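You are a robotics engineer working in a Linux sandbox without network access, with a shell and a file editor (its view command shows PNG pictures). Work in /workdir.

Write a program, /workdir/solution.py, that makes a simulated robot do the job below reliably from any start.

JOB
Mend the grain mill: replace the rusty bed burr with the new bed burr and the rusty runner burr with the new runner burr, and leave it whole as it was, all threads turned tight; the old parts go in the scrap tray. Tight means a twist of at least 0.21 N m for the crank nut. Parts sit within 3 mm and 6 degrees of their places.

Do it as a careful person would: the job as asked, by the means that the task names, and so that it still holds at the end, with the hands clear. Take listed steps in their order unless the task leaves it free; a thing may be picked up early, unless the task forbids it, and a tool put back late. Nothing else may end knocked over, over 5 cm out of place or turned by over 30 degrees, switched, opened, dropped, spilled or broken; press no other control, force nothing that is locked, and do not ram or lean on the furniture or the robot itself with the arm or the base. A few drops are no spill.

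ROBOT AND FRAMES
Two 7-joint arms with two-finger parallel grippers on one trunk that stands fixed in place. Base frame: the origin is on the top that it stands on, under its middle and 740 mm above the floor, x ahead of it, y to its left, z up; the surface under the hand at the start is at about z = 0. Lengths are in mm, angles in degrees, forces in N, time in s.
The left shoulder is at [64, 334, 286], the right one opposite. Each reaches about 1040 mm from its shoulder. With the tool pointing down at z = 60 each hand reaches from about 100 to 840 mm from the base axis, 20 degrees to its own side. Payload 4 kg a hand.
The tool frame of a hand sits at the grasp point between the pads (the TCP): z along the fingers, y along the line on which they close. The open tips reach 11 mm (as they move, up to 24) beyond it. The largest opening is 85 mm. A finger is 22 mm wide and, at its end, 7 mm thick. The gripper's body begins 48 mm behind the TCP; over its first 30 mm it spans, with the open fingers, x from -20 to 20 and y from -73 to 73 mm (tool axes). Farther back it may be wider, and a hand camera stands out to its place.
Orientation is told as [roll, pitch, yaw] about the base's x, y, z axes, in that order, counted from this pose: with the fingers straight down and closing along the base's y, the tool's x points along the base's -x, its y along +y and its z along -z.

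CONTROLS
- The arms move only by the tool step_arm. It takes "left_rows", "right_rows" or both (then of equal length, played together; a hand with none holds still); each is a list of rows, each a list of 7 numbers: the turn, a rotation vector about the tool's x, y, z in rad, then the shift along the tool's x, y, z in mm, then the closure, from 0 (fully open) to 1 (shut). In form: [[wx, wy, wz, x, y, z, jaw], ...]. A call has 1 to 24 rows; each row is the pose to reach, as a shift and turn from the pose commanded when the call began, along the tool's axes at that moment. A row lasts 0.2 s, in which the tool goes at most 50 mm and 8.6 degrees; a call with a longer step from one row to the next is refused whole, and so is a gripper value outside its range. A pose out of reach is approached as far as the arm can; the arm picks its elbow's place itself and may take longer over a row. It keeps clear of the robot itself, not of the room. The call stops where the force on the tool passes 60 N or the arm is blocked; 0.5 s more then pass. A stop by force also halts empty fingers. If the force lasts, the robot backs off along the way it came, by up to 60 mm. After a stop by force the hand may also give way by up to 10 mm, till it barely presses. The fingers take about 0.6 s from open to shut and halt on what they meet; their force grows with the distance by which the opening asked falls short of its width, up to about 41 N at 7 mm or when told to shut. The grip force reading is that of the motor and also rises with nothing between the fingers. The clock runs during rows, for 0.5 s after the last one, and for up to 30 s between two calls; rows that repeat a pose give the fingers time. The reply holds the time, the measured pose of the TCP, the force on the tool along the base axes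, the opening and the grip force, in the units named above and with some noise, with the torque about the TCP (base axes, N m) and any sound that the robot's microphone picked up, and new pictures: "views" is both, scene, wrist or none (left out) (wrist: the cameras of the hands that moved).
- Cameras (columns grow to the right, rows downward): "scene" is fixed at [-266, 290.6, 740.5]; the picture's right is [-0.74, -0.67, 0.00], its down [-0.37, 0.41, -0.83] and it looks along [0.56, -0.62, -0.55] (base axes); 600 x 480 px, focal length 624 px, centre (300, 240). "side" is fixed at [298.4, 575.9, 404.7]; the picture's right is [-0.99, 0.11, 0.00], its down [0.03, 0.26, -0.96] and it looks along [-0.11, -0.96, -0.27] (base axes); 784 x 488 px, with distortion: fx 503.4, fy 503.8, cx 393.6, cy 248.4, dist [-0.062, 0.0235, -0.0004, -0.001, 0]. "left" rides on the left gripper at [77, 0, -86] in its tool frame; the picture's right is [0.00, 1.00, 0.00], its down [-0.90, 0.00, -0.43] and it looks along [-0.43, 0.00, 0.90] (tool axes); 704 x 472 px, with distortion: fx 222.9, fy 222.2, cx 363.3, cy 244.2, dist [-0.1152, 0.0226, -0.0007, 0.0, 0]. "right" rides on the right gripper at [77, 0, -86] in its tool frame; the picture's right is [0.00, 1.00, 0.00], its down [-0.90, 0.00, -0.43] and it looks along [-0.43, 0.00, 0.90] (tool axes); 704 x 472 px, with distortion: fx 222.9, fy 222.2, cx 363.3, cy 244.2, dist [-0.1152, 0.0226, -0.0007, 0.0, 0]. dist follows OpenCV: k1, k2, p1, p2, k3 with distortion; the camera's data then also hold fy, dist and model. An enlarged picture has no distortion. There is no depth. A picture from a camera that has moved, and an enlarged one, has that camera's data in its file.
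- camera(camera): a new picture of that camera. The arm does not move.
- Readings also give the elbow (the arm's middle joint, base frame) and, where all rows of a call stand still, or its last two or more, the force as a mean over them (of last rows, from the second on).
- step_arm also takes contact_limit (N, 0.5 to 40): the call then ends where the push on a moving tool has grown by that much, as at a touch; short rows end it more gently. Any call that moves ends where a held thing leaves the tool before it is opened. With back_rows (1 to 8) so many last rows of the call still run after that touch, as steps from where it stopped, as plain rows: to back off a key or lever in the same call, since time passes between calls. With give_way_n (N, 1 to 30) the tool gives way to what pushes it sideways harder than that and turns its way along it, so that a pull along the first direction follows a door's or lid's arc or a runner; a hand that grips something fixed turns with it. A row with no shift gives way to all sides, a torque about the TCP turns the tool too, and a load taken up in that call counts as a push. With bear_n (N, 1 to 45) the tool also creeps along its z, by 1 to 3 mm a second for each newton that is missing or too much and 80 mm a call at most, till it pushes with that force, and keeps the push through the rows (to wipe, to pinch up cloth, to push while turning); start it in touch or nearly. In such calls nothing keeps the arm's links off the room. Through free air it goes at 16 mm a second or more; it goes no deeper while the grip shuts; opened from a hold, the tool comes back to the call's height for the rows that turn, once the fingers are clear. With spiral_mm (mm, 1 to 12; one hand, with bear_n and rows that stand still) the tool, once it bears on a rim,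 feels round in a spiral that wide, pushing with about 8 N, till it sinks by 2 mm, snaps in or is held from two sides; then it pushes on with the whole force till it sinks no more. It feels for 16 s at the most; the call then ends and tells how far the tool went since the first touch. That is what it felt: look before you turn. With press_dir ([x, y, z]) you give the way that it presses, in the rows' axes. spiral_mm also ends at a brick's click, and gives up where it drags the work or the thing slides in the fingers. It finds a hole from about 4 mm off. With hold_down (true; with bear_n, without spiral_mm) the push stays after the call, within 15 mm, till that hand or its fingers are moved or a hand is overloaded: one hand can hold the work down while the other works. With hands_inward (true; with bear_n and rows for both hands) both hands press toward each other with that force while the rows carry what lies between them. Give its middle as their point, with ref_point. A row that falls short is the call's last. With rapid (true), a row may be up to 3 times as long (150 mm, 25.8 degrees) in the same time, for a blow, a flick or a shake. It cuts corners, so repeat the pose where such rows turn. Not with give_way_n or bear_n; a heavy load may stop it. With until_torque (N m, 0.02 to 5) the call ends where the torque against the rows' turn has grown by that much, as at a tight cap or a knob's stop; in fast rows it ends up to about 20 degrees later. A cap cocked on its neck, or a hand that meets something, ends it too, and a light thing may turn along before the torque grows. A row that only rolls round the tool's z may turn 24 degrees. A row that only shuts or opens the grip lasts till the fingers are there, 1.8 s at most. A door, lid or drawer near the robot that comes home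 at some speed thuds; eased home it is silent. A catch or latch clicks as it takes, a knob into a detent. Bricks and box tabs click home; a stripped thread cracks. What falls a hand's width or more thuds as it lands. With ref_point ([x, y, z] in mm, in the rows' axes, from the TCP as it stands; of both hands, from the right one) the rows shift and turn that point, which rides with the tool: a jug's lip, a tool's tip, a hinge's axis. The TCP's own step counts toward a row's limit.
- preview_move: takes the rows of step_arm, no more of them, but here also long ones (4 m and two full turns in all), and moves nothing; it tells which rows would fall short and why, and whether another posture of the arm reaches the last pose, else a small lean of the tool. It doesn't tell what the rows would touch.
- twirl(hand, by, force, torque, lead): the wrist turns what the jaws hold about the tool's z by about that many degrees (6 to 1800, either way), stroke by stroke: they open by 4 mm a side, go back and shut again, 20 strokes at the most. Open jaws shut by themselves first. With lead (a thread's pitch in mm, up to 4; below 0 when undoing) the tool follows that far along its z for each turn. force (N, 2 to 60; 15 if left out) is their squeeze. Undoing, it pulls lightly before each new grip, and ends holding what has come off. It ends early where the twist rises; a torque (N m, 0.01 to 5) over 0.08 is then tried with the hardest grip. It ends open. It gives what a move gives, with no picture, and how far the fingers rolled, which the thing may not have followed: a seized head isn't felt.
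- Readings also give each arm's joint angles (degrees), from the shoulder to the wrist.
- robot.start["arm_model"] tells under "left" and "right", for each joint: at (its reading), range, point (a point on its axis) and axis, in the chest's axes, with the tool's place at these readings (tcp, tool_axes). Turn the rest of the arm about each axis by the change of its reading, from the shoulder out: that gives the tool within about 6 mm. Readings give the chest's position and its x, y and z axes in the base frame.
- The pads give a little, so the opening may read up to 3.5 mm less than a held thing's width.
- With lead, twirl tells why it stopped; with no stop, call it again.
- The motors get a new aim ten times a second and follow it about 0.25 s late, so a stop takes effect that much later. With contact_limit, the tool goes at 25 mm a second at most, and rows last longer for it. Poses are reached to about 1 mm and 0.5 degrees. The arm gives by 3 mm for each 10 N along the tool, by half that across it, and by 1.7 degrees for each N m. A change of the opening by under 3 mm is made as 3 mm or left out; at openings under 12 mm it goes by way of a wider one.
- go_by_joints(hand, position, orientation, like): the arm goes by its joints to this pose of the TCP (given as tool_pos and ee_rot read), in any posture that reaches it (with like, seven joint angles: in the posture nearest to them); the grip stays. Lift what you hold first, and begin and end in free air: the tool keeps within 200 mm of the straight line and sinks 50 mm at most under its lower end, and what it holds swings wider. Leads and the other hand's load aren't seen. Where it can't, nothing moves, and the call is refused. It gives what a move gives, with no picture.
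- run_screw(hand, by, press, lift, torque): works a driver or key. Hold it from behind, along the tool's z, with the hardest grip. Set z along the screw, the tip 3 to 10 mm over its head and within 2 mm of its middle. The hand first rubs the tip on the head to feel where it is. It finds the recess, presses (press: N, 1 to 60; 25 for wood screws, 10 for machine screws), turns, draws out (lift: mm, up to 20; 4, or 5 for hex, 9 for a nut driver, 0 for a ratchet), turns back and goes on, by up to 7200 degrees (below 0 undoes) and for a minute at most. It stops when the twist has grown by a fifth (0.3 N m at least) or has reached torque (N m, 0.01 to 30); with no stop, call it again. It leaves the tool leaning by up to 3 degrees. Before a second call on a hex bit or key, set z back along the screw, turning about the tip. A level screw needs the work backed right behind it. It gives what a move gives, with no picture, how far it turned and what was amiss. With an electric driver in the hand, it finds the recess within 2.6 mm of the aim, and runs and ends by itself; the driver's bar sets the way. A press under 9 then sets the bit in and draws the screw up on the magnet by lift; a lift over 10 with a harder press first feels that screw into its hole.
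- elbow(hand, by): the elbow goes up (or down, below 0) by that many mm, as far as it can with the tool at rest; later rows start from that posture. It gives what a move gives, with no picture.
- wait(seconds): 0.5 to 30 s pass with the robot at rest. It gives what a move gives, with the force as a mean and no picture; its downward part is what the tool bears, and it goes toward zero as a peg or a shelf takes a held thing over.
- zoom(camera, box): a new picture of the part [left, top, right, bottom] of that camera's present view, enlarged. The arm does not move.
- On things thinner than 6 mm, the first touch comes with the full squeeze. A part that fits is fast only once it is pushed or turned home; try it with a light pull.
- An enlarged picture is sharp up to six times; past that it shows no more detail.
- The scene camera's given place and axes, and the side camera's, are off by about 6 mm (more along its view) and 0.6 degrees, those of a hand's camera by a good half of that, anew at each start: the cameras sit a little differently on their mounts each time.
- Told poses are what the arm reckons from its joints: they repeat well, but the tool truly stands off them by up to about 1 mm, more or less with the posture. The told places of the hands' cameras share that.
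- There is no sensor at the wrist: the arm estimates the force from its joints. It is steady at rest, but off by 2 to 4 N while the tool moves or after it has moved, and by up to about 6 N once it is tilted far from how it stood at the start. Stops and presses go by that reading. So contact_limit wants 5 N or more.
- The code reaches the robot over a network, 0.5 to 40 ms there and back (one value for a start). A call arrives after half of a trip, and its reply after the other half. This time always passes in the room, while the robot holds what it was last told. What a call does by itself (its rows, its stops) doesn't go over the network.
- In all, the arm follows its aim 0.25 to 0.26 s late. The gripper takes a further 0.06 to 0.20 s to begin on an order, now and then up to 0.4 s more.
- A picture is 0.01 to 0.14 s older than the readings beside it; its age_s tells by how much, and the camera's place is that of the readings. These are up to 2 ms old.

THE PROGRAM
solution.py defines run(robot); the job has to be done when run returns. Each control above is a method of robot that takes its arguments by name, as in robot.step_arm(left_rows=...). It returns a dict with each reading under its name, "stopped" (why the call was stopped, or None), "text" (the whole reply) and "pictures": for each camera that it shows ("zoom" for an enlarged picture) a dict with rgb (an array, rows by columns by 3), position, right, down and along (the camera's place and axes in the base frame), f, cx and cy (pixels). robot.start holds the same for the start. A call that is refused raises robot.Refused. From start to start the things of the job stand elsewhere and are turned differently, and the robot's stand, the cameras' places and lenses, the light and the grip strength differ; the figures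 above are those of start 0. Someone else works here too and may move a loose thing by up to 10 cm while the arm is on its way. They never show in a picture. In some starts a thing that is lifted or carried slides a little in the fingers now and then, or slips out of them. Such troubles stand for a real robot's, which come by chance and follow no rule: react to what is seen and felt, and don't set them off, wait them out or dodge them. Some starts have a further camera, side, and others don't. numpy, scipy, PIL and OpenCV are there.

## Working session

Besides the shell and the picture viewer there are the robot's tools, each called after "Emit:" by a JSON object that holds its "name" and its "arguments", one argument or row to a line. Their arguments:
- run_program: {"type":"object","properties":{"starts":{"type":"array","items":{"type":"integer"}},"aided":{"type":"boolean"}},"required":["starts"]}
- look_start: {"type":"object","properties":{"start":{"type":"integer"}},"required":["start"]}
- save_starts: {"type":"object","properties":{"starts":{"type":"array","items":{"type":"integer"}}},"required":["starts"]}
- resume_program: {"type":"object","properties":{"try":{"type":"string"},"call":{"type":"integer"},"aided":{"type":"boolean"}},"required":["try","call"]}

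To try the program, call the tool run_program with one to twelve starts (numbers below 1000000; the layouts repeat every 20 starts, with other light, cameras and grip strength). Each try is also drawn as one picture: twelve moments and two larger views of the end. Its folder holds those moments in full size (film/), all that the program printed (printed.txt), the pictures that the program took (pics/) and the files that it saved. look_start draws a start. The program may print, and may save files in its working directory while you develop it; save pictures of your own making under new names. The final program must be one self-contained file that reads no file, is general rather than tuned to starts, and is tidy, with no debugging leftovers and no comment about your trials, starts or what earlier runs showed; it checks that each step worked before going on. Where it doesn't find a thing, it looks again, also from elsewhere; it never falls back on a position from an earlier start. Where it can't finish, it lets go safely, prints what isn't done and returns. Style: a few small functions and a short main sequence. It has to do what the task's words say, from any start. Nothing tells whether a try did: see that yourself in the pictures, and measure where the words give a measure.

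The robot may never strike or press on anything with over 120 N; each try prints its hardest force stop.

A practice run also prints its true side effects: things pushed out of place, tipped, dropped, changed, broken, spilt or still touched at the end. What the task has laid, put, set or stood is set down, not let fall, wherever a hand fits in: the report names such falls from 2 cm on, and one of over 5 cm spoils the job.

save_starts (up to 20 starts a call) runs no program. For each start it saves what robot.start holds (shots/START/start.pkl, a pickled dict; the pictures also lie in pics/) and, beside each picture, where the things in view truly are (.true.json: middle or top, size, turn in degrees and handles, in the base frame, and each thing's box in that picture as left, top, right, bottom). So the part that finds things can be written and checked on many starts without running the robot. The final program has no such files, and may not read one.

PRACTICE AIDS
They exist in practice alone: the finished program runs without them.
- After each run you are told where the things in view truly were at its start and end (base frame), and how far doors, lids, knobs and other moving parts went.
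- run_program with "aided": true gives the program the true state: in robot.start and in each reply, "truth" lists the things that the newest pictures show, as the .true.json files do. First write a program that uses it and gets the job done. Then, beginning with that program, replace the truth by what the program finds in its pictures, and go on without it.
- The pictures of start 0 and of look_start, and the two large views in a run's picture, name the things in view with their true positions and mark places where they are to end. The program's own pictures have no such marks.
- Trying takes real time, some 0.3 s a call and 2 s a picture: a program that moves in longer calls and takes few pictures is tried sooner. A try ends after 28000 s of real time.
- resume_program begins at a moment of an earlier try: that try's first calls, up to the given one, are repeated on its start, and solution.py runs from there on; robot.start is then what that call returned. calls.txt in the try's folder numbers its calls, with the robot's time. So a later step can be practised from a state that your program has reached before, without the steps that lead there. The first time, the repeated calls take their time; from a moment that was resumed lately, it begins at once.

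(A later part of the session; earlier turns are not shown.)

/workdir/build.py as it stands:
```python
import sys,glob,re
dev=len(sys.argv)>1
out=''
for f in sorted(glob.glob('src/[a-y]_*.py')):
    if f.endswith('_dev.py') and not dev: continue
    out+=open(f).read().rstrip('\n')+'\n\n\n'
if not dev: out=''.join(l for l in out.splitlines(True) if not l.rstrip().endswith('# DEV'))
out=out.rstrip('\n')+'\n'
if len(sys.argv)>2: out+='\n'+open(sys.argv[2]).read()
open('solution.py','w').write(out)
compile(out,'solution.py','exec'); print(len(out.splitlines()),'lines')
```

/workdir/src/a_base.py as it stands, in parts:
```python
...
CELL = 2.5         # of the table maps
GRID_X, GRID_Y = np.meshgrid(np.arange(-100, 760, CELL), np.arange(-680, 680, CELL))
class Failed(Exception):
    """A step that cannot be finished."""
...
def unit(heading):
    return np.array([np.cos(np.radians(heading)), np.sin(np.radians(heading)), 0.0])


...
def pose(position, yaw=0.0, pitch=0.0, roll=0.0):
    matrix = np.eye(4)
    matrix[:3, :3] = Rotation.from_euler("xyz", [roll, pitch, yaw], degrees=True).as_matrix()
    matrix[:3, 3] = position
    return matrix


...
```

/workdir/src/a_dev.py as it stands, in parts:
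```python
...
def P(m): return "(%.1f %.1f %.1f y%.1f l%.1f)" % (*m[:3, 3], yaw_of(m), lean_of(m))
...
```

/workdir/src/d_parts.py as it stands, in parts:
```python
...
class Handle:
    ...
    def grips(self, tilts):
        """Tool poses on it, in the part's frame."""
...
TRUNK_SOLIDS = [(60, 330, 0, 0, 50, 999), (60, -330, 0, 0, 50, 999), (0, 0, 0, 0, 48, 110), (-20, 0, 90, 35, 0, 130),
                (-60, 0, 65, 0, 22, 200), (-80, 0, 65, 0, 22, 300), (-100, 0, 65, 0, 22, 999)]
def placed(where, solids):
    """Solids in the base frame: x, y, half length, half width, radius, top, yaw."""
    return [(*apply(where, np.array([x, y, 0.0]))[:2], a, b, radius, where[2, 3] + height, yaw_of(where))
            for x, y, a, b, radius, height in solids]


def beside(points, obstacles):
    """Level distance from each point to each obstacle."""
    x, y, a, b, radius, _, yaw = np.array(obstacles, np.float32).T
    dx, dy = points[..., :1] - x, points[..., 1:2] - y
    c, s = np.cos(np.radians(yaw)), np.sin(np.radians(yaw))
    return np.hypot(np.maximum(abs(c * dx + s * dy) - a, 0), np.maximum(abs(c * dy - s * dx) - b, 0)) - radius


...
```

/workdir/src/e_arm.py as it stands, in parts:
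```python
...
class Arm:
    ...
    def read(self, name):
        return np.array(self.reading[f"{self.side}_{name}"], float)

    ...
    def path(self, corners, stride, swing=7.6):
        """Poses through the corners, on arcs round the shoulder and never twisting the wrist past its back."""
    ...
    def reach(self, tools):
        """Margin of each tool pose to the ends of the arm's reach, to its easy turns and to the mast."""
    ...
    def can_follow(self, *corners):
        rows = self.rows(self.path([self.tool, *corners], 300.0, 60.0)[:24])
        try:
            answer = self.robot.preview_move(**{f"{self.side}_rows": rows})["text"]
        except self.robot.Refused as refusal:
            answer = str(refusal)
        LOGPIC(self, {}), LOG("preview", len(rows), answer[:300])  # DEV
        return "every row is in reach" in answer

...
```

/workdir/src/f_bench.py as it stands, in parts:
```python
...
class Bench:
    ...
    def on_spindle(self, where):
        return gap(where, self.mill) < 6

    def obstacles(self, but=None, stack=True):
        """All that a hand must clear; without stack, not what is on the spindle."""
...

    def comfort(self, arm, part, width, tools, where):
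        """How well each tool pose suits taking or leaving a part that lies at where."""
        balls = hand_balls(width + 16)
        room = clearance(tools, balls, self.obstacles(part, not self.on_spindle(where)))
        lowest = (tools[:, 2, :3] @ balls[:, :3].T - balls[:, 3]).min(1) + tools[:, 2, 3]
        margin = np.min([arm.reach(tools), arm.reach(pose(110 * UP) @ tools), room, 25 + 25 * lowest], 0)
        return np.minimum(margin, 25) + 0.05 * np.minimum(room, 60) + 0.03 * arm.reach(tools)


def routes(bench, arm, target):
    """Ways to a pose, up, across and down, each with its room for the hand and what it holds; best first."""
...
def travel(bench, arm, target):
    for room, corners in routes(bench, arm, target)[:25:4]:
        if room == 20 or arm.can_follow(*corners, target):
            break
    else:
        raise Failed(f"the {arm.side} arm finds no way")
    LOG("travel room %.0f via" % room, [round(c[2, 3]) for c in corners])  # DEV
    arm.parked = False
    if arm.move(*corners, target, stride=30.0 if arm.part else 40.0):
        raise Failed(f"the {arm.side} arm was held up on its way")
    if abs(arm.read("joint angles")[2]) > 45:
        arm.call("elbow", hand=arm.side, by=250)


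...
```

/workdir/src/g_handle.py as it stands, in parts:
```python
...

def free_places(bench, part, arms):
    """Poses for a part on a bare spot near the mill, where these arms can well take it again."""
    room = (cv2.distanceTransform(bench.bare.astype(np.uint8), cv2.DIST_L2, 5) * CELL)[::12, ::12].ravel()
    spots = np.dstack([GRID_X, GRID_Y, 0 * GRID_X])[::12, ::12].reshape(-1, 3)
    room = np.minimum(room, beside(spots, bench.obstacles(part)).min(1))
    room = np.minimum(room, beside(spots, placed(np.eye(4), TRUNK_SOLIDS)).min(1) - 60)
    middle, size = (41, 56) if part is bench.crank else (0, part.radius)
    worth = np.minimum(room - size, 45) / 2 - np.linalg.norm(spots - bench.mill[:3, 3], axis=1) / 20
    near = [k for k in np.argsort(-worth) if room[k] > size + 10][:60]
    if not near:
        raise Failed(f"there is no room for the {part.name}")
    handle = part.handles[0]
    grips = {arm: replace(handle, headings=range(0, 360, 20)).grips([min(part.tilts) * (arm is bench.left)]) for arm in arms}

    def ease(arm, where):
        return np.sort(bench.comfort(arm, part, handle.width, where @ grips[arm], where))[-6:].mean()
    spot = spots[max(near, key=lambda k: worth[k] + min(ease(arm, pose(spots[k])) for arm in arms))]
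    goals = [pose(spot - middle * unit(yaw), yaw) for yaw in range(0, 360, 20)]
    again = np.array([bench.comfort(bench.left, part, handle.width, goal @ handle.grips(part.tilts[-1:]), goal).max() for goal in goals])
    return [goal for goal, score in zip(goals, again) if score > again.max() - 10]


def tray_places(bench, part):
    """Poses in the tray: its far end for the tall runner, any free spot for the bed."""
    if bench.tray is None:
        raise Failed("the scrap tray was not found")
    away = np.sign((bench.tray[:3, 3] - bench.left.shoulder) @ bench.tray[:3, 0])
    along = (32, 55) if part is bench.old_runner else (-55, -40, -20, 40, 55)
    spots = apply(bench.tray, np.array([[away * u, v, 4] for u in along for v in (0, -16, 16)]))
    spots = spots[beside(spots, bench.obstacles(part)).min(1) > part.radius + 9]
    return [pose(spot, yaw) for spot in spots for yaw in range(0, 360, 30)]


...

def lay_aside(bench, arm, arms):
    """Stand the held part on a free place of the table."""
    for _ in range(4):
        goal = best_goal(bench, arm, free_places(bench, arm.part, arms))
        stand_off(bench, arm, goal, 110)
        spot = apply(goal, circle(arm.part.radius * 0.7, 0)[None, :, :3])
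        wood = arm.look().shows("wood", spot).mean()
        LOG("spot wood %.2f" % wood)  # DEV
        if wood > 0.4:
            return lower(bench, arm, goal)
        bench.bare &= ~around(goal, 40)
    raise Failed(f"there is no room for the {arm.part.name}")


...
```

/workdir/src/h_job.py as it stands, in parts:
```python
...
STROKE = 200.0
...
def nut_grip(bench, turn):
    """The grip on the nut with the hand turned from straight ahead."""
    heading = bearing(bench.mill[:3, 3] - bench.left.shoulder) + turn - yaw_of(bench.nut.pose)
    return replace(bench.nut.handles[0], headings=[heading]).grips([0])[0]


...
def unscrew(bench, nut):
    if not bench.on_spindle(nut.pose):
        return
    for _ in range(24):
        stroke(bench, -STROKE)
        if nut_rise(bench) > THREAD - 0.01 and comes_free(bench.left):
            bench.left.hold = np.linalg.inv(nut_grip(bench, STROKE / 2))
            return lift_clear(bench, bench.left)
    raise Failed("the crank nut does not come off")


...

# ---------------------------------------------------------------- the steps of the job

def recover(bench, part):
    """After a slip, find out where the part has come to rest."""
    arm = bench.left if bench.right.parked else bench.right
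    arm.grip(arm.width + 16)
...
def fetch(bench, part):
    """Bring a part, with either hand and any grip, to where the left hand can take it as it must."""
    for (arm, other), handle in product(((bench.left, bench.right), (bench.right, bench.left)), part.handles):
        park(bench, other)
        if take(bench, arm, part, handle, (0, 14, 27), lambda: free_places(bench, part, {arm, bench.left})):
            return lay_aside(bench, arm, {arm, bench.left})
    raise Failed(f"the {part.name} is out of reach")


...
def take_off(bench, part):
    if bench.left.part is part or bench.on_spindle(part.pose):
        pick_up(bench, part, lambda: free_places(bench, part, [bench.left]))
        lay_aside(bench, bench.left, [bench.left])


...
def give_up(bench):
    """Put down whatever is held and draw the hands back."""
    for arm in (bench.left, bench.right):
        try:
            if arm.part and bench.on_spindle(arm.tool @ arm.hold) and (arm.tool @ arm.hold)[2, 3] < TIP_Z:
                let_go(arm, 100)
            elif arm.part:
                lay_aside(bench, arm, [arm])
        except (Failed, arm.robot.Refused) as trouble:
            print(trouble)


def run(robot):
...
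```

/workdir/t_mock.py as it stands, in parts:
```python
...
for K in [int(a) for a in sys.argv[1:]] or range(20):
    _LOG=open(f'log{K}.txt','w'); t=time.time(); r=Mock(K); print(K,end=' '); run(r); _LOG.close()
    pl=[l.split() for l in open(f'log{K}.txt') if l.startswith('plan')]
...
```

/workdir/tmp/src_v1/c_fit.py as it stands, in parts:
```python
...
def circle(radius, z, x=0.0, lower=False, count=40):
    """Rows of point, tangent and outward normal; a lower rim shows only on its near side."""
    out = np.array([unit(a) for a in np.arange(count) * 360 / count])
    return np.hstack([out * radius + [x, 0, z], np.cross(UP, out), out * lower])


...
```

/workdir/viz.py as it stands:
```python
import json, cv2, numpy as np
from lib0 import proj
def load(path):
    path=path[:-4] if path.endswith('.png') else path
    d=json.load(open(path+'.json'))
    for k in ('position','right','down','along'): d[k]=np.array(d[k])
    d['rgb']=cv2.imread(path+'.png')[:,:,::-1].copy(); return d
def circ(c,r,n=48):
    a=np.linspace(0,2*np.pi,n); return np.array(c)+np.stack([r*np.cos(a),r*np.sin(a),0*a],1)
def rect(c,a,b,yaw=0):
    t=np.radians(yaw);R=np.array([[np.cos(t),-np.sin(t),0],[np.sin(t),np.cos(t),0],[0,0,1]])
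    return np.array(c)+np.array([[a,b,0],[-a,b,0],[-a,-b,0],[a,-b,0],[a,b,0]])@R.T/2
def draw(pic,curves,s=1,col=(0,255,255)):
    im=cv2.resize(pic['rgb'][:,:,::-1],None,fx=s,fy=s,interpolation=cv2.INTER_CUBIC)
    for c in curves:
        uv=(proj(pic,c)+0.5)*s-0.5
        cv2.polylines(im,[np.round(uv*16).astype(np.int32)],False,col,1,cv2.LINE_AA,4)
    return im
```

```bash
cd /workdir; python3 - <<'E'
p='src/h_job.py'; s=open(p).read()
s=s.replace("            bench.left.hold = np.linalg.inv(nut_grip(bench, STROKE / 2))\n","")
open(p,'w').write(s)
E
python3 build.py dev; grep -E "plan|set down|=====|travel room (1|[0-9] )|REACH" tmp/mock/log6.txt | cut -c1-170; (python3 t_mock.py 1 2 3 4 5 7 9 10 11 > tmp/m1.txt 2>&1 & python3 t_mock.py 12 13 14 15 16 17 18 19 > tmp/m2.txt 2>&1; wait); cat tmp/m1.txt tmp/m2.txt | grep -v "^t "
```

```text
1232 lines
===== unscrew crank nut
===== take_off crank nut
set down at (230.0 70.0 0.0 y-160.0 l0.0)
===== take_off crank
plan crank left take 29.4 leave 28.4 [-79. 418. 188.  -1.   0.   0.] [  2. 360.  26. -52.   0.   0.]
set down at (419.5 345.5 0.0 y-60.0 l0.0)
===== take_off hopper
plan hopper left take 29.6 leave 11.0 [-79. 418. 159.  19.   0.   0.] [-64. 255.  78.  34.   0.   0.]
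set down at (170.0 100.0 0.0 y-60.0 l0.0)
===== scrap rusty runner burr
plan rusty runner burr left take 28.0 leave 27.5 [-78. 409. 157. -42.  38.  -0.] [-80. 733.  57. -40.  38.   0.]
set down at (180.0 -402.0 0.0 y-90.0 l0.0)
===== scrap rusty bed burr
plan rusty bed burr left take 19.5 leave 14.3 [-78. 413. 116. -42.  27.   0.] [-79. 650.  28. -11.  27.  -0.]
travel room 19 via [78]
set down at (180.0 -315.0 0.0 y-60.0 l0.0)
===== mount new bed burr
plan new bed burr left take 10.5 leave 22.1 [-91. 534.  23. -74.  14.   0.] [-67. 736.  23.  -3.  14.   0.]
travel room 12 via [114, 340, 340]
travel room 16 via [143, 340, 340]
set down at (350.0 -350.0 0.0 y60.0 l0.0)
plan new bed burr left take 28.6 leave 19.5 [-67. 733.  24.   7.  27.  -0.] [-78. 413. 116. -42.  27.   0.]
===== mount new runner burr
plan new runner burr left take 28.3 leave 28.7 [-72. 550.  52.   3.   0.   0.] [-79. 418. 156.  49.   0.   0.]
===== mount hopper
plan hopper left take 11.0 leave 29.6 [-64. 255.  78.  34.   0.   0.] [-79. 418. 159.  19.   0.   0.]
===== mount crank
plan crank left take 28.4 leave 29.4 [  2. 360.  26. -52.   0.   0.] [-79. 418. 188.  -1.   0.   0.]
===== mount crank nut
plan crank nut left take 27.8 leave 29.6 [-57. 311.  27.  -3.   0.   0.] [-79. 418. 202.   9.   0.   0.]
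1 the mill is mended
    calls 206 reach 99 12s cl:29/25 hl:29/28 rr:28/27 rb:20/14 nb:10/28 nb:19/20 nr:28/29 hl:28/29 cl:25/29 cn:27/29 travel 20.0
2 the mill is mended
    calls 204 reach 99 9s cl:29/21 hl:29/28 rr:29/24 rb:20/13 nb:18/22 nb:26/20 nr:24/29 hl:28/29 cl:21/29 cn:29/29 travel 20.0
3 the mill is mended
    calls 211 reach 99 12s cl:29/29 hl:29/28 rr:28/28 rb:19/13 nbR:28/25 nb:11/19 nr:12/29 hl:28/29 cl:29/29 cn:29/29 travel 20.0
4 the mill is mended
    calls 196 reach 99 8s cl:29/29 hl:29/29 rr:28/28 rb:20/14 nb:14/19 nr:28/28 hl:29/29 cl:29/29 cn:28/29 travel 20.0
5 the mill is mended
    calls 194 reach 99 9s cl:29/28 hl:29/28 rr:29/27 rb:20/14 nb:7/19 nr:19/29 hl:28/29 cl:28/29 cn:28/29 travel 20.0
7 the mill is mended
    calls 209 reach 99 10s cl:29/28 hl:29/29 rr:28/28 rb:20/14 nbR:28/27 nb:23/20 nr:27/29 hl:29/29 cl:28/29 cn:28/29 travel 20.0
9 the new bed burr cannot be taken as it must; not done: mount new bed burr, mount new runner burr, mount hopper, mount crank, mount crank nut
    calls 148 reach 99 21s cl:29/28 hl:29/29 rr:28/28 rb:19/14 nbR:27/28 nbR:28/28 nbR:28/28 nbR:28/28 travel 20.0
10 the mill is mended
    calls 194 reach 99 8s cl:29/28 hl:29/28 rr:29/24 rb:20/13 nb:27/20 nr:22/29 hl:28/29 cl:28/29 cn:29/29 travel 20.0
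11 the new bed burr cannot be taken as it must; not done: mount new bed burr, mount new runner burr, mount hopper, mount crank, mount crank nut
    calls 146 reach 99 18s cl:29/29 hl:29/28 rr:28/28 rb:19/13 nbR:23/27 nbR:28/28 nbR:28/28 nbR:28/28 travel 20.0
12 the mill is mended
    calls 212 reach 99 12s cl:29/25 hl:29/29 rr:28/27 rb:20/14 nbR:14/22 nb:17/19 nr:28/29 hl:29/29 cl:25/29 cn:27/29 travel 20.0
13 the mill is mended
    calls 195 reach 99 8s cl:29/28 hl:29/28 rr:28/28 rb:19/14 nb:6/19 nr:28/29 hl:28/29 cl:28/29 cn:28/29 travel 20.0
14 the mill is mended
    calls 210 reach 99 17s cl:29/28 hl:29/29 rr:28/28 rb:19/14 nbR:29/28 nb:11/16 nr:27/29 hl:29/29 cl:28/29 cn:28/29 travel 20.0
15 the mill is mended
    calls 196 reach 99 13s cl:29/28 hl:29/29 rr:28/28 rb:20/14 nb:10/19 nr:28/28 hl:29/29 cl:28/29 cn:28/29 travel 20.0
16 the mill is mended
    calls 212 reach 99 14s cl:29/29 hl:29/28 rr:28/28 rb:19/13 nbR:29/29 nb:27/19 nr:27/29 hl:28/29 cl:29/29 cn:29/29 travel 20.0
17 the mill is mended
    calls 194 reach 99 8s cl:29/28 hl:29/28 rr:28/28 rb:20/14 nb:8/19 nr:15/28 hl:28/29 cl:28/29 cn:28/29 travel 20.0
18 the mill is mended
    calls 205 reach 99 11s cl:29/25 hl:29/28 rr:28/27 rb:20/14 nb:16/20 nb:17/20 nr:28/29 hl:28/29 cl:25/29 cn:27/29 travel 20.0
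19 the mill is mended
    calls 209 reach 99 11s cl:29/28 hl:29/29 rr:28/28 rb:19/14 nbR:29/27 nb:25/19 nr:12/29 hl:29/29 cl:28/29 cn:29/29 travel 20.0
```

```bash
cd /workdir; grep -E "plan|set down|=====|REACH" tmp/mock/log9.txt | cut -c1-170 | tail -22;  grep -E "plan|set down|=====|REACH" tmp/mock/log11.txt | cut -c1-170 | tail -9
```

```text
set down at (200.0 70.0 0.0 y60.0 l0.0)
===== take_off crank
plan crank left take 29.7 leave 28.5 [-66. 448. 188. -14.   0.   0.] [ -9. 407.  26.  -1.   0.   0.]
set down at (461.5 264.0 0.0 y-20.0 l0.0)
===== take_off hopper
plan hopper left take 29.8 leave 29.0 [-66. 448. 159.   6.   0.   0.] [  1. 470.  78.  29.   0.   0.]
set down at (530.0 340.0 0.0 y0.0 l0.0)
===== scrap rusty runner burr
plan rusty runner burr left take 28.6 leave 28.2 [-65. 439. 157. -35.  38.   0.] [-73. 753.  57.   3.  38.   0.]
set down at (280.0 -402.0 0.0 y-60.0 l0.0)
===== scrap rusty bed burr
plan rusty bed burr left take 19.7 leave 14.1 [-66. 442. 116. -24.  27.   0.] [-71. 690.  28. -19.  27.  -0.]
set down at (280.0 -330.0 0.0 y-90.0 l0.0)
===== mount new bed burr
plan new bed burr right take 27.9 leave 28.1 [ 81. 584.  23.   6.  14.  -0.] [ 71. 516.  23.  19.  14.   0.]
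set down at (230.0 160.0 0.0 y60.0 l0.0)
plan new bed burr right take 28.9 leave 28.9 [ 71. 519.  21.  29.   0.   0.] [ 71. 519.  21.  29.   0.   0.]
set down at (230.0 160.0 -0.0 y60.0 l0.0)
plan new bed burr right take 28.9 leave 28.9 [ 71. 519.  21.  29.   0.   0.] [ 71. 519.  21.  29.   0.   0.]
set down at (230.0 160.0 -0.0 y60.0 l0.0)
plan new bed burr right take 28.9 leave 28.9 [ 71. 519.  21.  29.   0.   0.] [ 71. 519.  21.  29.   0.   0.]
set down at (230.0 160.0 -0.0 y60.0 l0.0)
===== mount new bed burr
plan new bed burr right take 23.3 leave 27.5 [ 80. 626.  24.  32.  27.   0.] [ 76. 467.  24.  14.  27.   0.]
set down at (170.0 130.0 0.0 y-140.0 l0.0)
plan new bed burr right take 28.7 leave 28.7 [ 77. 470.  23. -27.  14.   0.] [ 77. 470.  23. -27.  14.   0.]
set down at (170.0 130.0 -0.0 y-140.0 l0.0)
plan new bed burr right take 28.7 leave 28.7 [ 77. 470.  23. -27.  14.   0.] [ 77. 470.  23. -27.  14.   0.]
set down at (170.0 130.0 -0.0 y-140.0 l0.0)
plan new bed burr right take 28.7 leave 28.7 [ 77. 470.  23. -27.  14.   0.] [ 77. 470.  23. -27.  14.   0.]
set down at (170.0 130.0 -0.0 y-140.0 l0.0)
```

```bash
cd /workdir; python3 - <<'E'
p='src/g_handle.py'; s=open(p).read()
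s=s.replace('''    worth = np.minimum(room - size, 45) / 2 - np.linalg.norm(spots - bench.mill[:3, 3], axis=1) / 20
''','''    worth = np.minimum(room - size, 40) / 2 - np.linalg.norm(spots - bench.mill[:3, 3], axis=1) / 16
    for arm in arms:
        worth -= np.maximum(abs(np.hypot(*(spots - arm.shoulder).T[:2]) - 510) - 170, 0) / 4
''').replace("worth[k] + min(ease(","worth[k] + 1.5 * min(ease(")
open(p,'w').write(s)
E
python3 build.py dev; (python3 t_mock.py 0 1 2 3 4 5 6 7 8 9 > tmp/m1.txt 2>&1 & python3 t_mock.py 10 11 12 13 14 15 16 17 18 19 > tmp/m2.txt 2>&1; wait); cat tmp/m1.txt tmp/m2.txt | grep -v "^t " | paste - - | cut -c1-200; for k in 0 3 6 9 12 14; do grep "set down" tmp/mock/log$k.txt | awk '{printf "%s,%s ", $4,$5}'; echo; done
```

```text
1234 lines
0 the mill is mended	    calls 194 reach 99 9s cl:29/27 hl:29/29 rr:29/27 rb:20/14 nb:7/19 nr:27/29 hl:29/29 cl:27/29 cn:29/29 travel 20.0
1 the mill is mended	    calls 206 reach 99 10s cl:29/27 hl:29/28 rr:28/27 rb:20/14 nb:10/28 nb:19/20 nr:28/29 hl:28/29 cl:27/29 cn:28/29 travel 20.0
2 the mill is mended	    calls 206 reach 99 11s cl:29/27 hl:29/28 rr:29/24 rb:20/13 nb:18/28 nb:28/20 nr:23/29 hl:28/29 cl:27/29 cn:29/29 travel 20.0
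3 the mill is mended	    calls 211 reach 99 13s cl:29/29 hl:29/28 rr:28/28 rb:19/13 nbR:28/20 nb:18/19 nr:12/29 hl:28/29 cl:29/29 cn:29/29 travel 20.0
4 the mill is mended	    calls 194 reach 99 8s cl:29/29 hl:29/27 rr:28/28 rb:20/12 nb:14/19 nr:28/28 hl:27/29 cl:29/29 cn:28/29 travel 20.0
5 the mill is mended	    calls 193 reach 99 9s cl:29/28 hl:29/28 rr:29/27 rb:20/14 nb:27/19 nr:19/29 hl:28/29 cl:28/29 cn:28/29 travel 20.0
6 the mill is mended	    calls 208 reach 99 13s cl:29/27 hl:29/27 rr:28/27 rb:19/11 nb:12/29 nb:27/19 nr:28/28 hl:27/29 cl:27/29 cn:27/29 travel 7.0
7 the mill is mended	    calls 209 reach 99 12s cl:29/28 hl:29/28 rr:28/28 rb:20/14 nbR:28/28 nb:27/20 nr:27/28 hl:28/29 cl:28/29 cn:28/29 travel 20.0
8 the mill is mended	    calls 212 reach 99 15s cl:28/27 hl:28/28 rr:27/27 rb:19/7 nbR:27/26 nb:27/19 nr:26/28 hl:28/28 cl:27/28 cn:27/29 travel 20.0
9 the new bed burr is out of reach; not done: mount new bed burr, mount new runner burr, mount hopper, mount crank, mount crank nut	    calls 96 reach 99 9s cl:29/28 hl:29/27 rr:28/28 rb:19/14 travel 
10 the mill is mended	    calls 194 reach 99 8s cl:29/28 hl:29/28 rr:29/24 rb:20/13 nb:27/20 nr:22/29 hl:28/29 cl:28/29 cn:29/29 travel 20.0
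11 the mill is mended	    calls 211 reach 99 11s cl:29/29 hl:29/28 rr:28/28 rb:19/13 nbR:23/13 nb:18/14 nr:28/28 hl:28/29 cl:29/29 cn:29/29 travel 20.0
12 the mill is mended	    calls 193 reach 99 8s cl:29/28 hl:29/28 rr:28/27 rb:20/14 nb:6/20 nr:28/29 hl:28/29 cl:28/29 cn:28/29 travel 20.0
13 the mill is mended	    calls 195 reach 99 8s cl:29/28 hl:29/28 rr:28/28 rb:19/14 nb:6/19 nr:28/29 hl:28/29 cl:28/29 cn:28/29 travel 20.0
14 the mill is mended	    calls 210 reach 99 14s cl:29/28 hl:29/28 rr:28/28 rb:19/8 nbR:29/25 nb:10/10 nr:27/29 hl:28/29 cl:28/29 cn:28/29 travel 20.0
15 the mill is mended	    calls 196 reach 99 9s cl:29/28 hl:29/29 rr:28/28 rb:20/14 nb:10/19 nr:28/28 hl:29/29 cl:28/29 cn:28/29 travel 20.0
16 the mill is mended	    calls 211 reach 99 11s cl:29/29 hl:29/28 rr:28/28 rb:19/13 nbR:29/28 nb:12/11 nr:28/28 hl:28/29 cl:29/29 cn:29/29 travel 20.0
17 the mill is mended	    calls 194 reach 99 9s cl:29/28 hl:29/28 rr:28/28 rb:20/14 nb:8/19 nr:15/28 hl:28/29 cl:28/29 cn:28/29 travel 20.0
18 the mill is mended	    calls 204 reach 99 10s cl:29/28 hl:29/28 rr:28/27 rb:20/14 nb:16/20 nb:17/20 nr:28/29 hl:28/29 cl:28/29 cn:28/29 travel 20.0
19 the mill is mended	    calls 208 reach 99 14s cl:29/28 hl:29/29 rr:28/28 rb:19/14 nbR:29/25 nb:21/19 nr:12/29 hl:29/29 cl:28/29 cn:29/29 travel 20.0
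(200.0,10.0 (249.0,10.0 (470.0,250.0 (230.0,-502.0 (230.0,-415.0 
(230.0,-80.0 (222.9,-159.6 (410.0,220.0 (380.0,-252.0 (380.0,-180.0 (290.0,-80.0 
(230.0,70.0 (389.5,274.5 (290.0,-260.0 (180.0,-402.0 (180.0,-330.0 (560.0,310.0 
(80.0,-140.0 (461.5,264.0 (200.0,70.0 (280.0,-402.0 (280.0,-330.0 
(110.0,-140.0 (221.5,54.0 (320.0,130.0 (330.0,-452.0 (330.0,-365.0 
(140.0,-170.0 (479.5,225.5 (260.0,-170.0 (280.0,-352.0 (296.0,-280.0 (440.0,160.0 
```

```bash
cd /workdir; cat > tmp/dbg.py <<'E'
import sys
sys.argv=['x',sys.argv[1]]
src=open('t_mock.py').read().replace("run(r); _LOG.close()","run(r); B=r.bench; break")
exec(src)
import matplotlib
E
python3 - <<'E'
src=open('/workdir/t_mock.py').read()
import sys; sys.argv=['x','9']
src=src.replace("run(r); _LOG.close()","run(r); B=r.bench; break")
exec(src)
b=B; part=b.new_bed
for p in b.parts: print(p.name,P(p.pose))
g=free_places(b,part,{b.left,b.right}); print(P(g[0]),len(g))
h=part.handles[0]
for arm in (b.left,b.right):
    for t in (0,14,27):
        G=h.grips([t]); print(arm.side,t,'take',np.round(b.comfort(arm,part,58,part.pose@G,part.pose).max()),'leave',np.round(b.comfort(arm,part,58,g[0]@G,g[0]).max()))
im=np.zeros((*GRID_X.shape,3),np.uint8); cells=np.dstack([GRID_X,GRID_Y])
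d=beside(cells,b.obstacles()).min(2); im[d<0]=(90,90,90)
G27=replace(h,headings=range(0,360,20)).grips([27]); G0=replace(h,headings=range(0,360,20)).grips([0])
for i in range(0,GRID_X.shape[0],12):
    for j in range(0,GRID_X.shape[1],12):
        w=pose([GRID_X[i,j],GRID_Y[i,j],0])
        if d[i,j]>39:
            l=b.comfort(b.left,part,58,w@G27,w).max(); r=b.comfort(b.right,part,58,w@G0,w).max()
            cv2.circle(im,(j,i),4,(0,int(np.clip(l,0,25)*10),int(np.clip(r,0,25)*10)),-1)
cv2.imwrite('/workdir/tmp/map.png',cv2.resize(im[::-1],None,fx=1.6,fy=1.6))
E
```

```text
9 the new bed burr is out of reach; not done: mount new bed burr, mount new runner burr, mount hopper, mount crank, mount crank nut
t 204.59999999999687
crank nut (80.0 -140.0 0.0 y-80.0 l0.0)
crank (461.5 264.0 0.0 y-20.0 l0.0)
hopper (200.0 70.0 0.0 y-160.0 l0.0)
rusty runner burr (280.0 -402.0 4.0 y-60.0 l0.0)
rusty bed burr (280.0 -330.0 4.0 y-90.0 l0.0)
new runner burr (292.0 77.0 0.0 y176.0 l0.0)
new bed burr (156.0 249.0 0.0 y57.0 l0.0)
(470.0 190.0 0.0 y0.0 l0.0) 18
left 0 take -63.0 leave 3.0
left 14 take -26.0 leave -3.0
left 27 take -12.0 leave 7.0
right 0 take 27.0 leave 3.0
right 14 take 28.0 leave -4.0
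right 27 take 29.0 leave 4.0
```

View /workdir/tmp/map.png

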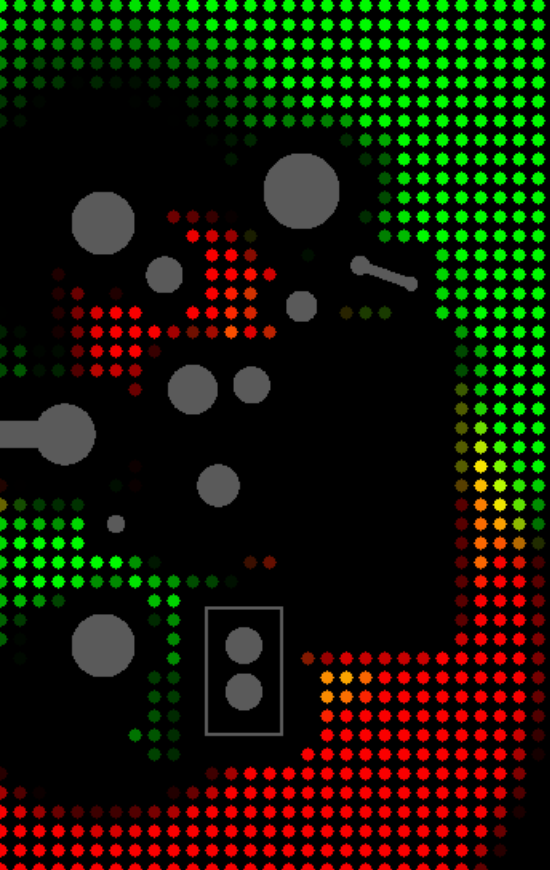

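```bash
cd /workdir; python3 - <<'E'
p='src/g_handle.py'; s=open(p).read()
a=s.index('def free_places('); b=s.index('def tray_places(')
s=s[:a]+'''def free_places(bench, arm, part):
    """Poses for a part on a bare spot near the mill, where this arm can leave it and the left can take it again."""
    room = (cv2.distanceTransform(bench.bare.astype(np.uint8), cv2.DIST_L2, 5) * CELL)[::12, ::12].ravel()
    spots = np.dstack([GRID_X, GRID_Y, 0 * GRID_X])[::12, ::12].reshape(-1, 3)
    room = np.min([room, beside(spots, bench.obstacles(part)).min(1), beside(spots, placed(np.eye(4), TRUNK_SOLIDS)).min(1) - 50], 0)
    middle, size = (41, 56) if part is bench.crank else (0, part.radius)
    worth = np.minimum(room - size, 40) / 2 - np.linalg.norm(spots - bench.mill[:3, 3], axis=1) / 16
    for hand in {arm, bench.left}:
        worth -= np.maximum(abs(np.hypot(*(spots - hand.shoulder).T[:2]) - 500) - 190, 0) / 4
    near = [k for k in np.argsort(-worth) if room[k] > size + 10][:90]
    if not near:
        raise Failed(f"there is no room for the {part.name}")
    handle, tilts = part.handles[0], part.tilts[-1:] if arm is bench.left else (0, 20)
    grips = replace(handle, headings=range(0, 360, 20)).grips(tilts)
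    tools = np.vstack([pose(spots[k]) @ grips for k in near])
    ease = [np.sort(bench.comfort(hand, part, handle.width, tools).reshape(len(near), -1))[:, -5:].mean(1)
            for hand in {arm, bench.left}]
    spot = spots[near[np.argmax(worth[near] + 1.5 * np.min(ease, 0))]]
    goals = [pose(spot - middle * unit(yaw), yaw) for yaw in range(0, 360, 20)]
    again = np.array([bench.comfort(bench.left, part, handle.width, goal @ handle.grips(tilts)).max() for goal in goals])
    return [goal for goal, score in zip(goals, again) if score > again.max() - 10]


'''+s[b:]
s=s.replace('def lay_aside(bench, arm, arms):','def lay_aside(bench, arm):').replace('free_places(bench, arm.part, arms)','free_places(bench, arm, arm.part)')
open(p,'w').write(s)
p='src/f_bench.py'; s=open(p).read()
s=s.replace('''    def comfort(self, arm, part, width, tools, where):
        """How well each tool pose suits taking or leaving a part that lies at where."""
''','''    def comfort(self, arm, part, width, tools, where=None):
        """How well each tool pose suits taking or leaving a part, which may lie at where on the spindle."""
''').replace("self.obstacles(part, not self.on_spindle(where))","self.obstacles(part, where is None or not self.on_spindle(where))")
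s=s.replace("+ 0.03 * arm.reach(tools)\n","+ 0.03 * arm.reach(tools) - 8 * (tools[:, 2, 2] + 1)\n")
open(p,'w').write(s)
p='src/h_job.py'; s=open(p).read()
s=s.replace("(0, 14, 27), lambda: free_places(bench, part, {arm, bench.left})","ANY_TILT, lambda: free_places(bench, arm, part)").replace("lay_aside(bench, arm, {arm, bench.left})","lay_aside(bench, arm)")
s=s.replace("free_places(bench, part, [bench.left])","free_places(bench, bench.left, part)").replace("lay_aside(bench, bench.left, [bench.left])","lay_aside(bench, bench.left)").replace("lay_aside(bench, arm, [arm])","lay_aside(bench, arm)")
s=s.replace("# ---------------------------------------------------------------- the steps of the job\n","# ---------------------------------------------------------------- the steps of the job\n\nANY_TILT = (0, 14, 27, -14, -28, 42)\n\n")
open(p,'w').write(s)
E
cat > mockall.sh <<'E'
(python3 t_mock.py 0 1 2 3 4 5 6 7 8 9 > tmp/m1.txt 2>&1 & python3 t_mock.py 10 11 12 13 14 15 16 17 18 19 > tmp/m2.txt 2>&1; wait); cat tmp/m1.txt tmp/m2.txt | grep -v "^t " | paste - - | sed 's/the mill is mended/ok/' | cut -c1-220
E
python3 build.py dev; sh mockall.sh; for k in 3 6 8 9 11 14; do grep "set down" tmp/mock/log$k.txt | awk '{printf "%s,%s ", $4,$5}'; grep "plan new bed" tmp/mock/log$k.txt; done
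```

```text
1236 lines
0 ok	    calls 193 reach 99 10s cl:29/27 hl:29/21 rr:27/25 rb:19/13 nb:7/18 nr:27/29 hl:21/29 cl:27/29 cn:29/29 travel 20.0
1 ok	    calls 204 reach 99 10s cl:29/25 hl:29/28 rr:27/26 rb:19/13 nb:10/27 nb:18/19 nr:28/29 hl:28/29 cl:25/29 cn:28/29 travel 20.0
2 ok	    calls 208 reach 99 12s cl:29/21 hl:29/28 rr:27/22 rb:19/12 nb:18/26 nb:27/19 nr:24/29 hl:28/29 cl:21/29 cn:29/29 travel 20.0
3 ok	    calls 206 reach 99 12s cl:29/28 hl:29/28 rr:28/27 rb:18/13 nb:24/11 nb:27/18 nr:12/29 hl:28/29 cl:28/29 cn:29/29 travel 20.0
4 ok	    calls 196 reach 99 13s cl:29/27 hl:29/28 rr:27/26 rb:19/13 nb:13/18 nr:28/28 hl:28/29 cl:27/29 cn:27/29 travel 20.0
5 ok	    calls 195 reach 99 9s cl:29/28 hl:29/28 rr:27/25 rb:19/13 nb:13/19 nr:19/28 hl:28/29 cl:28/29 cn:28/29 travel 20.0
6 ok	    calls 208 reach 99 15s cl:29/27 hl:29/27 rr:26/25 rb:18/10 nb:12/29 nb:26/18 nr:28/28 hl:27/29 cl:27/29 cn:27/29 travel 7.0
7 ok	    calls 204 reach 99 12s cl:29/28 hl:29/28 rr:27/26 rb:19/13 nb:28/28 nb:27/19 nr:27/29 hl:28/29 cl:28/29 cn:28/29 travel 20.0
8 ok	    calls 207 reach 99 14s cl:28/27 hl:28/28 rr:27/27 rb:18/6 nb:18/28 nb:27/18 nr:26/28 hl:28/28 cl:27/28 cn:27/29 travel 20.0
9 ok	    calls 207 reach 99 14s cl:29/28 hl:29/27 rr:26/26 rb:18/13 nb:10/28 nb:27/18 nr:27/28 hl:28/29 cl:28/29 cn:28/29 travel 20.0
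10 ok	    calls 193 reach 99 12s cl:29/28 hl:29/28 rr:27/22 rb:19/12 nb:19/19 nr:22/29 hl:28/29 cl:28/29 cn:28/29 travel 20.0
11 ok	    calls 210 reach 99 13s cl:29/28 hl:29/28 rr:28/27 rb:18/13 nbR:26/27 nb:13/18 nr:28/28 hl:29/29 cl:28/29 cn:29/29 travel 20.0
12 ok	    calls 195 reach 99 9s cl:29/25 hl:29/28 rr:27/26 rb:19/13 nb:6/19 nr:28/29 hl:28/29 cl:25/29 cn:28/29 travel 20.0
13 ok	    calls 195 reach 99 9s cl:29/28 hl:29/28 rr:28/27 rb:18/13 nb:5/18 nr:28/29 hl:28/29 cl:28/29 cn:28/29 travel 20.0
14 ok	    calls 204 reach 99 13s cl:29/28 hl:29/28 rr:28/27 rb:18/7 nb:26/28 nb:27/18 nr:27/29 hl:28/29 cl:28/29 cn:28/29 travel 20.0
15 ok	    calls 196 reach 99 11s cl:29/28 hl:29/29 rr:27/26 rb:19/13 nb:9/19 nr:28/28 hl:29/29 cl:28/29 cn:28/29 travel 20.0
16 ok	    calls 205 reach 99 12s cl:29/28 hl:29/27 rr:28/27 rb:18/13 nb:19/11 nb:27/18 nr:28/29 hl:28/29 cl:28/29 cn:29/29 travel 20.0
17 ok	    calls 195 reach 99 9s cl:29/28 hl:29/28 rr:27/26 rb:19/13 nb:11/18 nr:14/28 hl:28/29 cl:28/29 cn:28/29 travel 20.0
18 ok	    calls 205 reach 99 12s cl:29/23 hl:29/28 rr:27/26 rb:19/13 nb:22/27 nb:27/18 nr:28/29 hl:28/29 cl:23/29 cn:28/29 travel 20.0
19 ok	    calls 206 reach 99 13s cl:29/28 hl:29/29 rr:28/27 rb:18/13 nb:27/17 nb:26/18 nr:12/29 hl:29/29 cl:28/29 cn:29/29 travel 20.0
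(230.0,-80.0 (138.6,-143.6 (410.0,220.0 (380.0,-252.0 (380.0,-180.0 (230.0,-320.0 plan new bed burr left take 24.5 leave 11.6 [-53. 159.  24.  -5. -28.   0.] [-75. 669.  24. 115. -28.   0.]
plan new bed burr left take 27.0 leave 18.5 [-76. 666.  24.  26.  27.   0.] [-42. 378. 116. -48.  27.   0.]
(230.0,70.0 (389.5,274.5 (290.0,-260.0 (180.0,-402.0 (180.0,-330.0 (560.0,310.0 plan new bed burr left take 12.1 leave 29.4 [-92. 535.  21. -53.   0.   0.] [ -2. 500.  21.  32.   0.   0.]
plan new bed burr left take 26.8 leave 18.6 [ -3. 495.  24.  23.  27.   0.] [-78. 413. 116. -42.  27.   0.]
(260.0,-170.0 (348.6,163.6 (170.0,-170.0 (180.0,-352.0 (196.0,-280.0 (530.0,190.0 plan new bed burr left take 18.7 leave 28.5 [-86. 192.  24.  60. -28.   0.] [-16. 496.  24.  36. -28.   0.]
plan new bed burr left take 27.1 leave 18.4 [-17. 484.  24.  17.  27.  -0.] [-77. 365. 116. -53.  27.  -0.]
(80.0,-140.0 (461.5,264.0 (200.0,70.0 (280.0,-402.0 (280.0,-330.0 (560.0,370.0 plan new bed burr left take 10.9 leave 28.3 [-40. 132.  24.  -3. -28.   0.] [  5. 507.  24.  35. -28.   0.]
plan new bed burr left take 27.3 leave 18.8 [  4. 497.  24.  46.  27.   0.] [-66. 442. 116. -24.  27.   0.]
(230.0,-80.0 (138.6,-143.6 (380.0,310.0 (380.0,-252.0 (380.0,-180.0 (170.0,40.0 plan new bed burr right take 26.7 leave 27.9 [ 80. 632.  23. -78. -14.   0.] [ 73. 389.  23.   7. -14.   0.]
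plan new bed burr left take 13.7 leave 18.3 [-68. 308.  24. -72.  27.   0.] [-42. 379. 116. -58.  27.  -0.]
(140.0,-170.0 (479.5,225.5 (260.0,-170.0 (280.0,-352.0 (296.0,-280.0 (560.0,310.0 plan new bed burr left take 26.8 leave 28.4 [-36. 236.  24. -30. -28.   0.] [ -2. 505.  24.  42. -28.   0.]
plan new bed burr left take 27.7 leave 18.6 [ -3. 495.  24.  33.  27.   0.] [-64. 398. 116.  44.  27.  -0.]
```

```bash
cd /workdir; python3 - <<'E'
p='src/f_bench.py'; s=open(p).read()
s=s.replace('''    for room, corners in routes(bench, arm, target)[:25:4]:
        if room == 20 or arm.can_follow(*corners, target):
            break
    else:
        raise Failed(f"the {arm.side} arm finds no way")
''','''    ways = routes(bench, arm, target)[:20:4]
    room, corners = next((way for way in ways if way[0] == 20 or arm.can_follow(*way[1], target)), ways[0])
''')
open(p,'w').write(s)
p='src/e_arm.py'; s=open(p).read()
s=s.replace('''        rows = self.rows(self.path([self.tool, *corners], 300.0, 60.0)[:24])
''','''        paths = (self.path([self.tool, *corners], stride, stride / 4) for stride in (120, 180, 270, 400, 999))
        rows = self.rows(next(path for path in paths if len(path) <= 24))
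''')
open(p,'w').write(s)
E
python3 build.py dev; python3 t_mock.py 6
```

```text
1234 lines
6 the mill is mended
t 435.00058485970635
    calls 208 reach 99 13s cl:29/27 hl:29/27 rr:26/25 rb:18/10 nb:12/29 nb:26/18 nr:28/28 hl:27/29 cl:27/29 cn:27/29 travel 7.0
```

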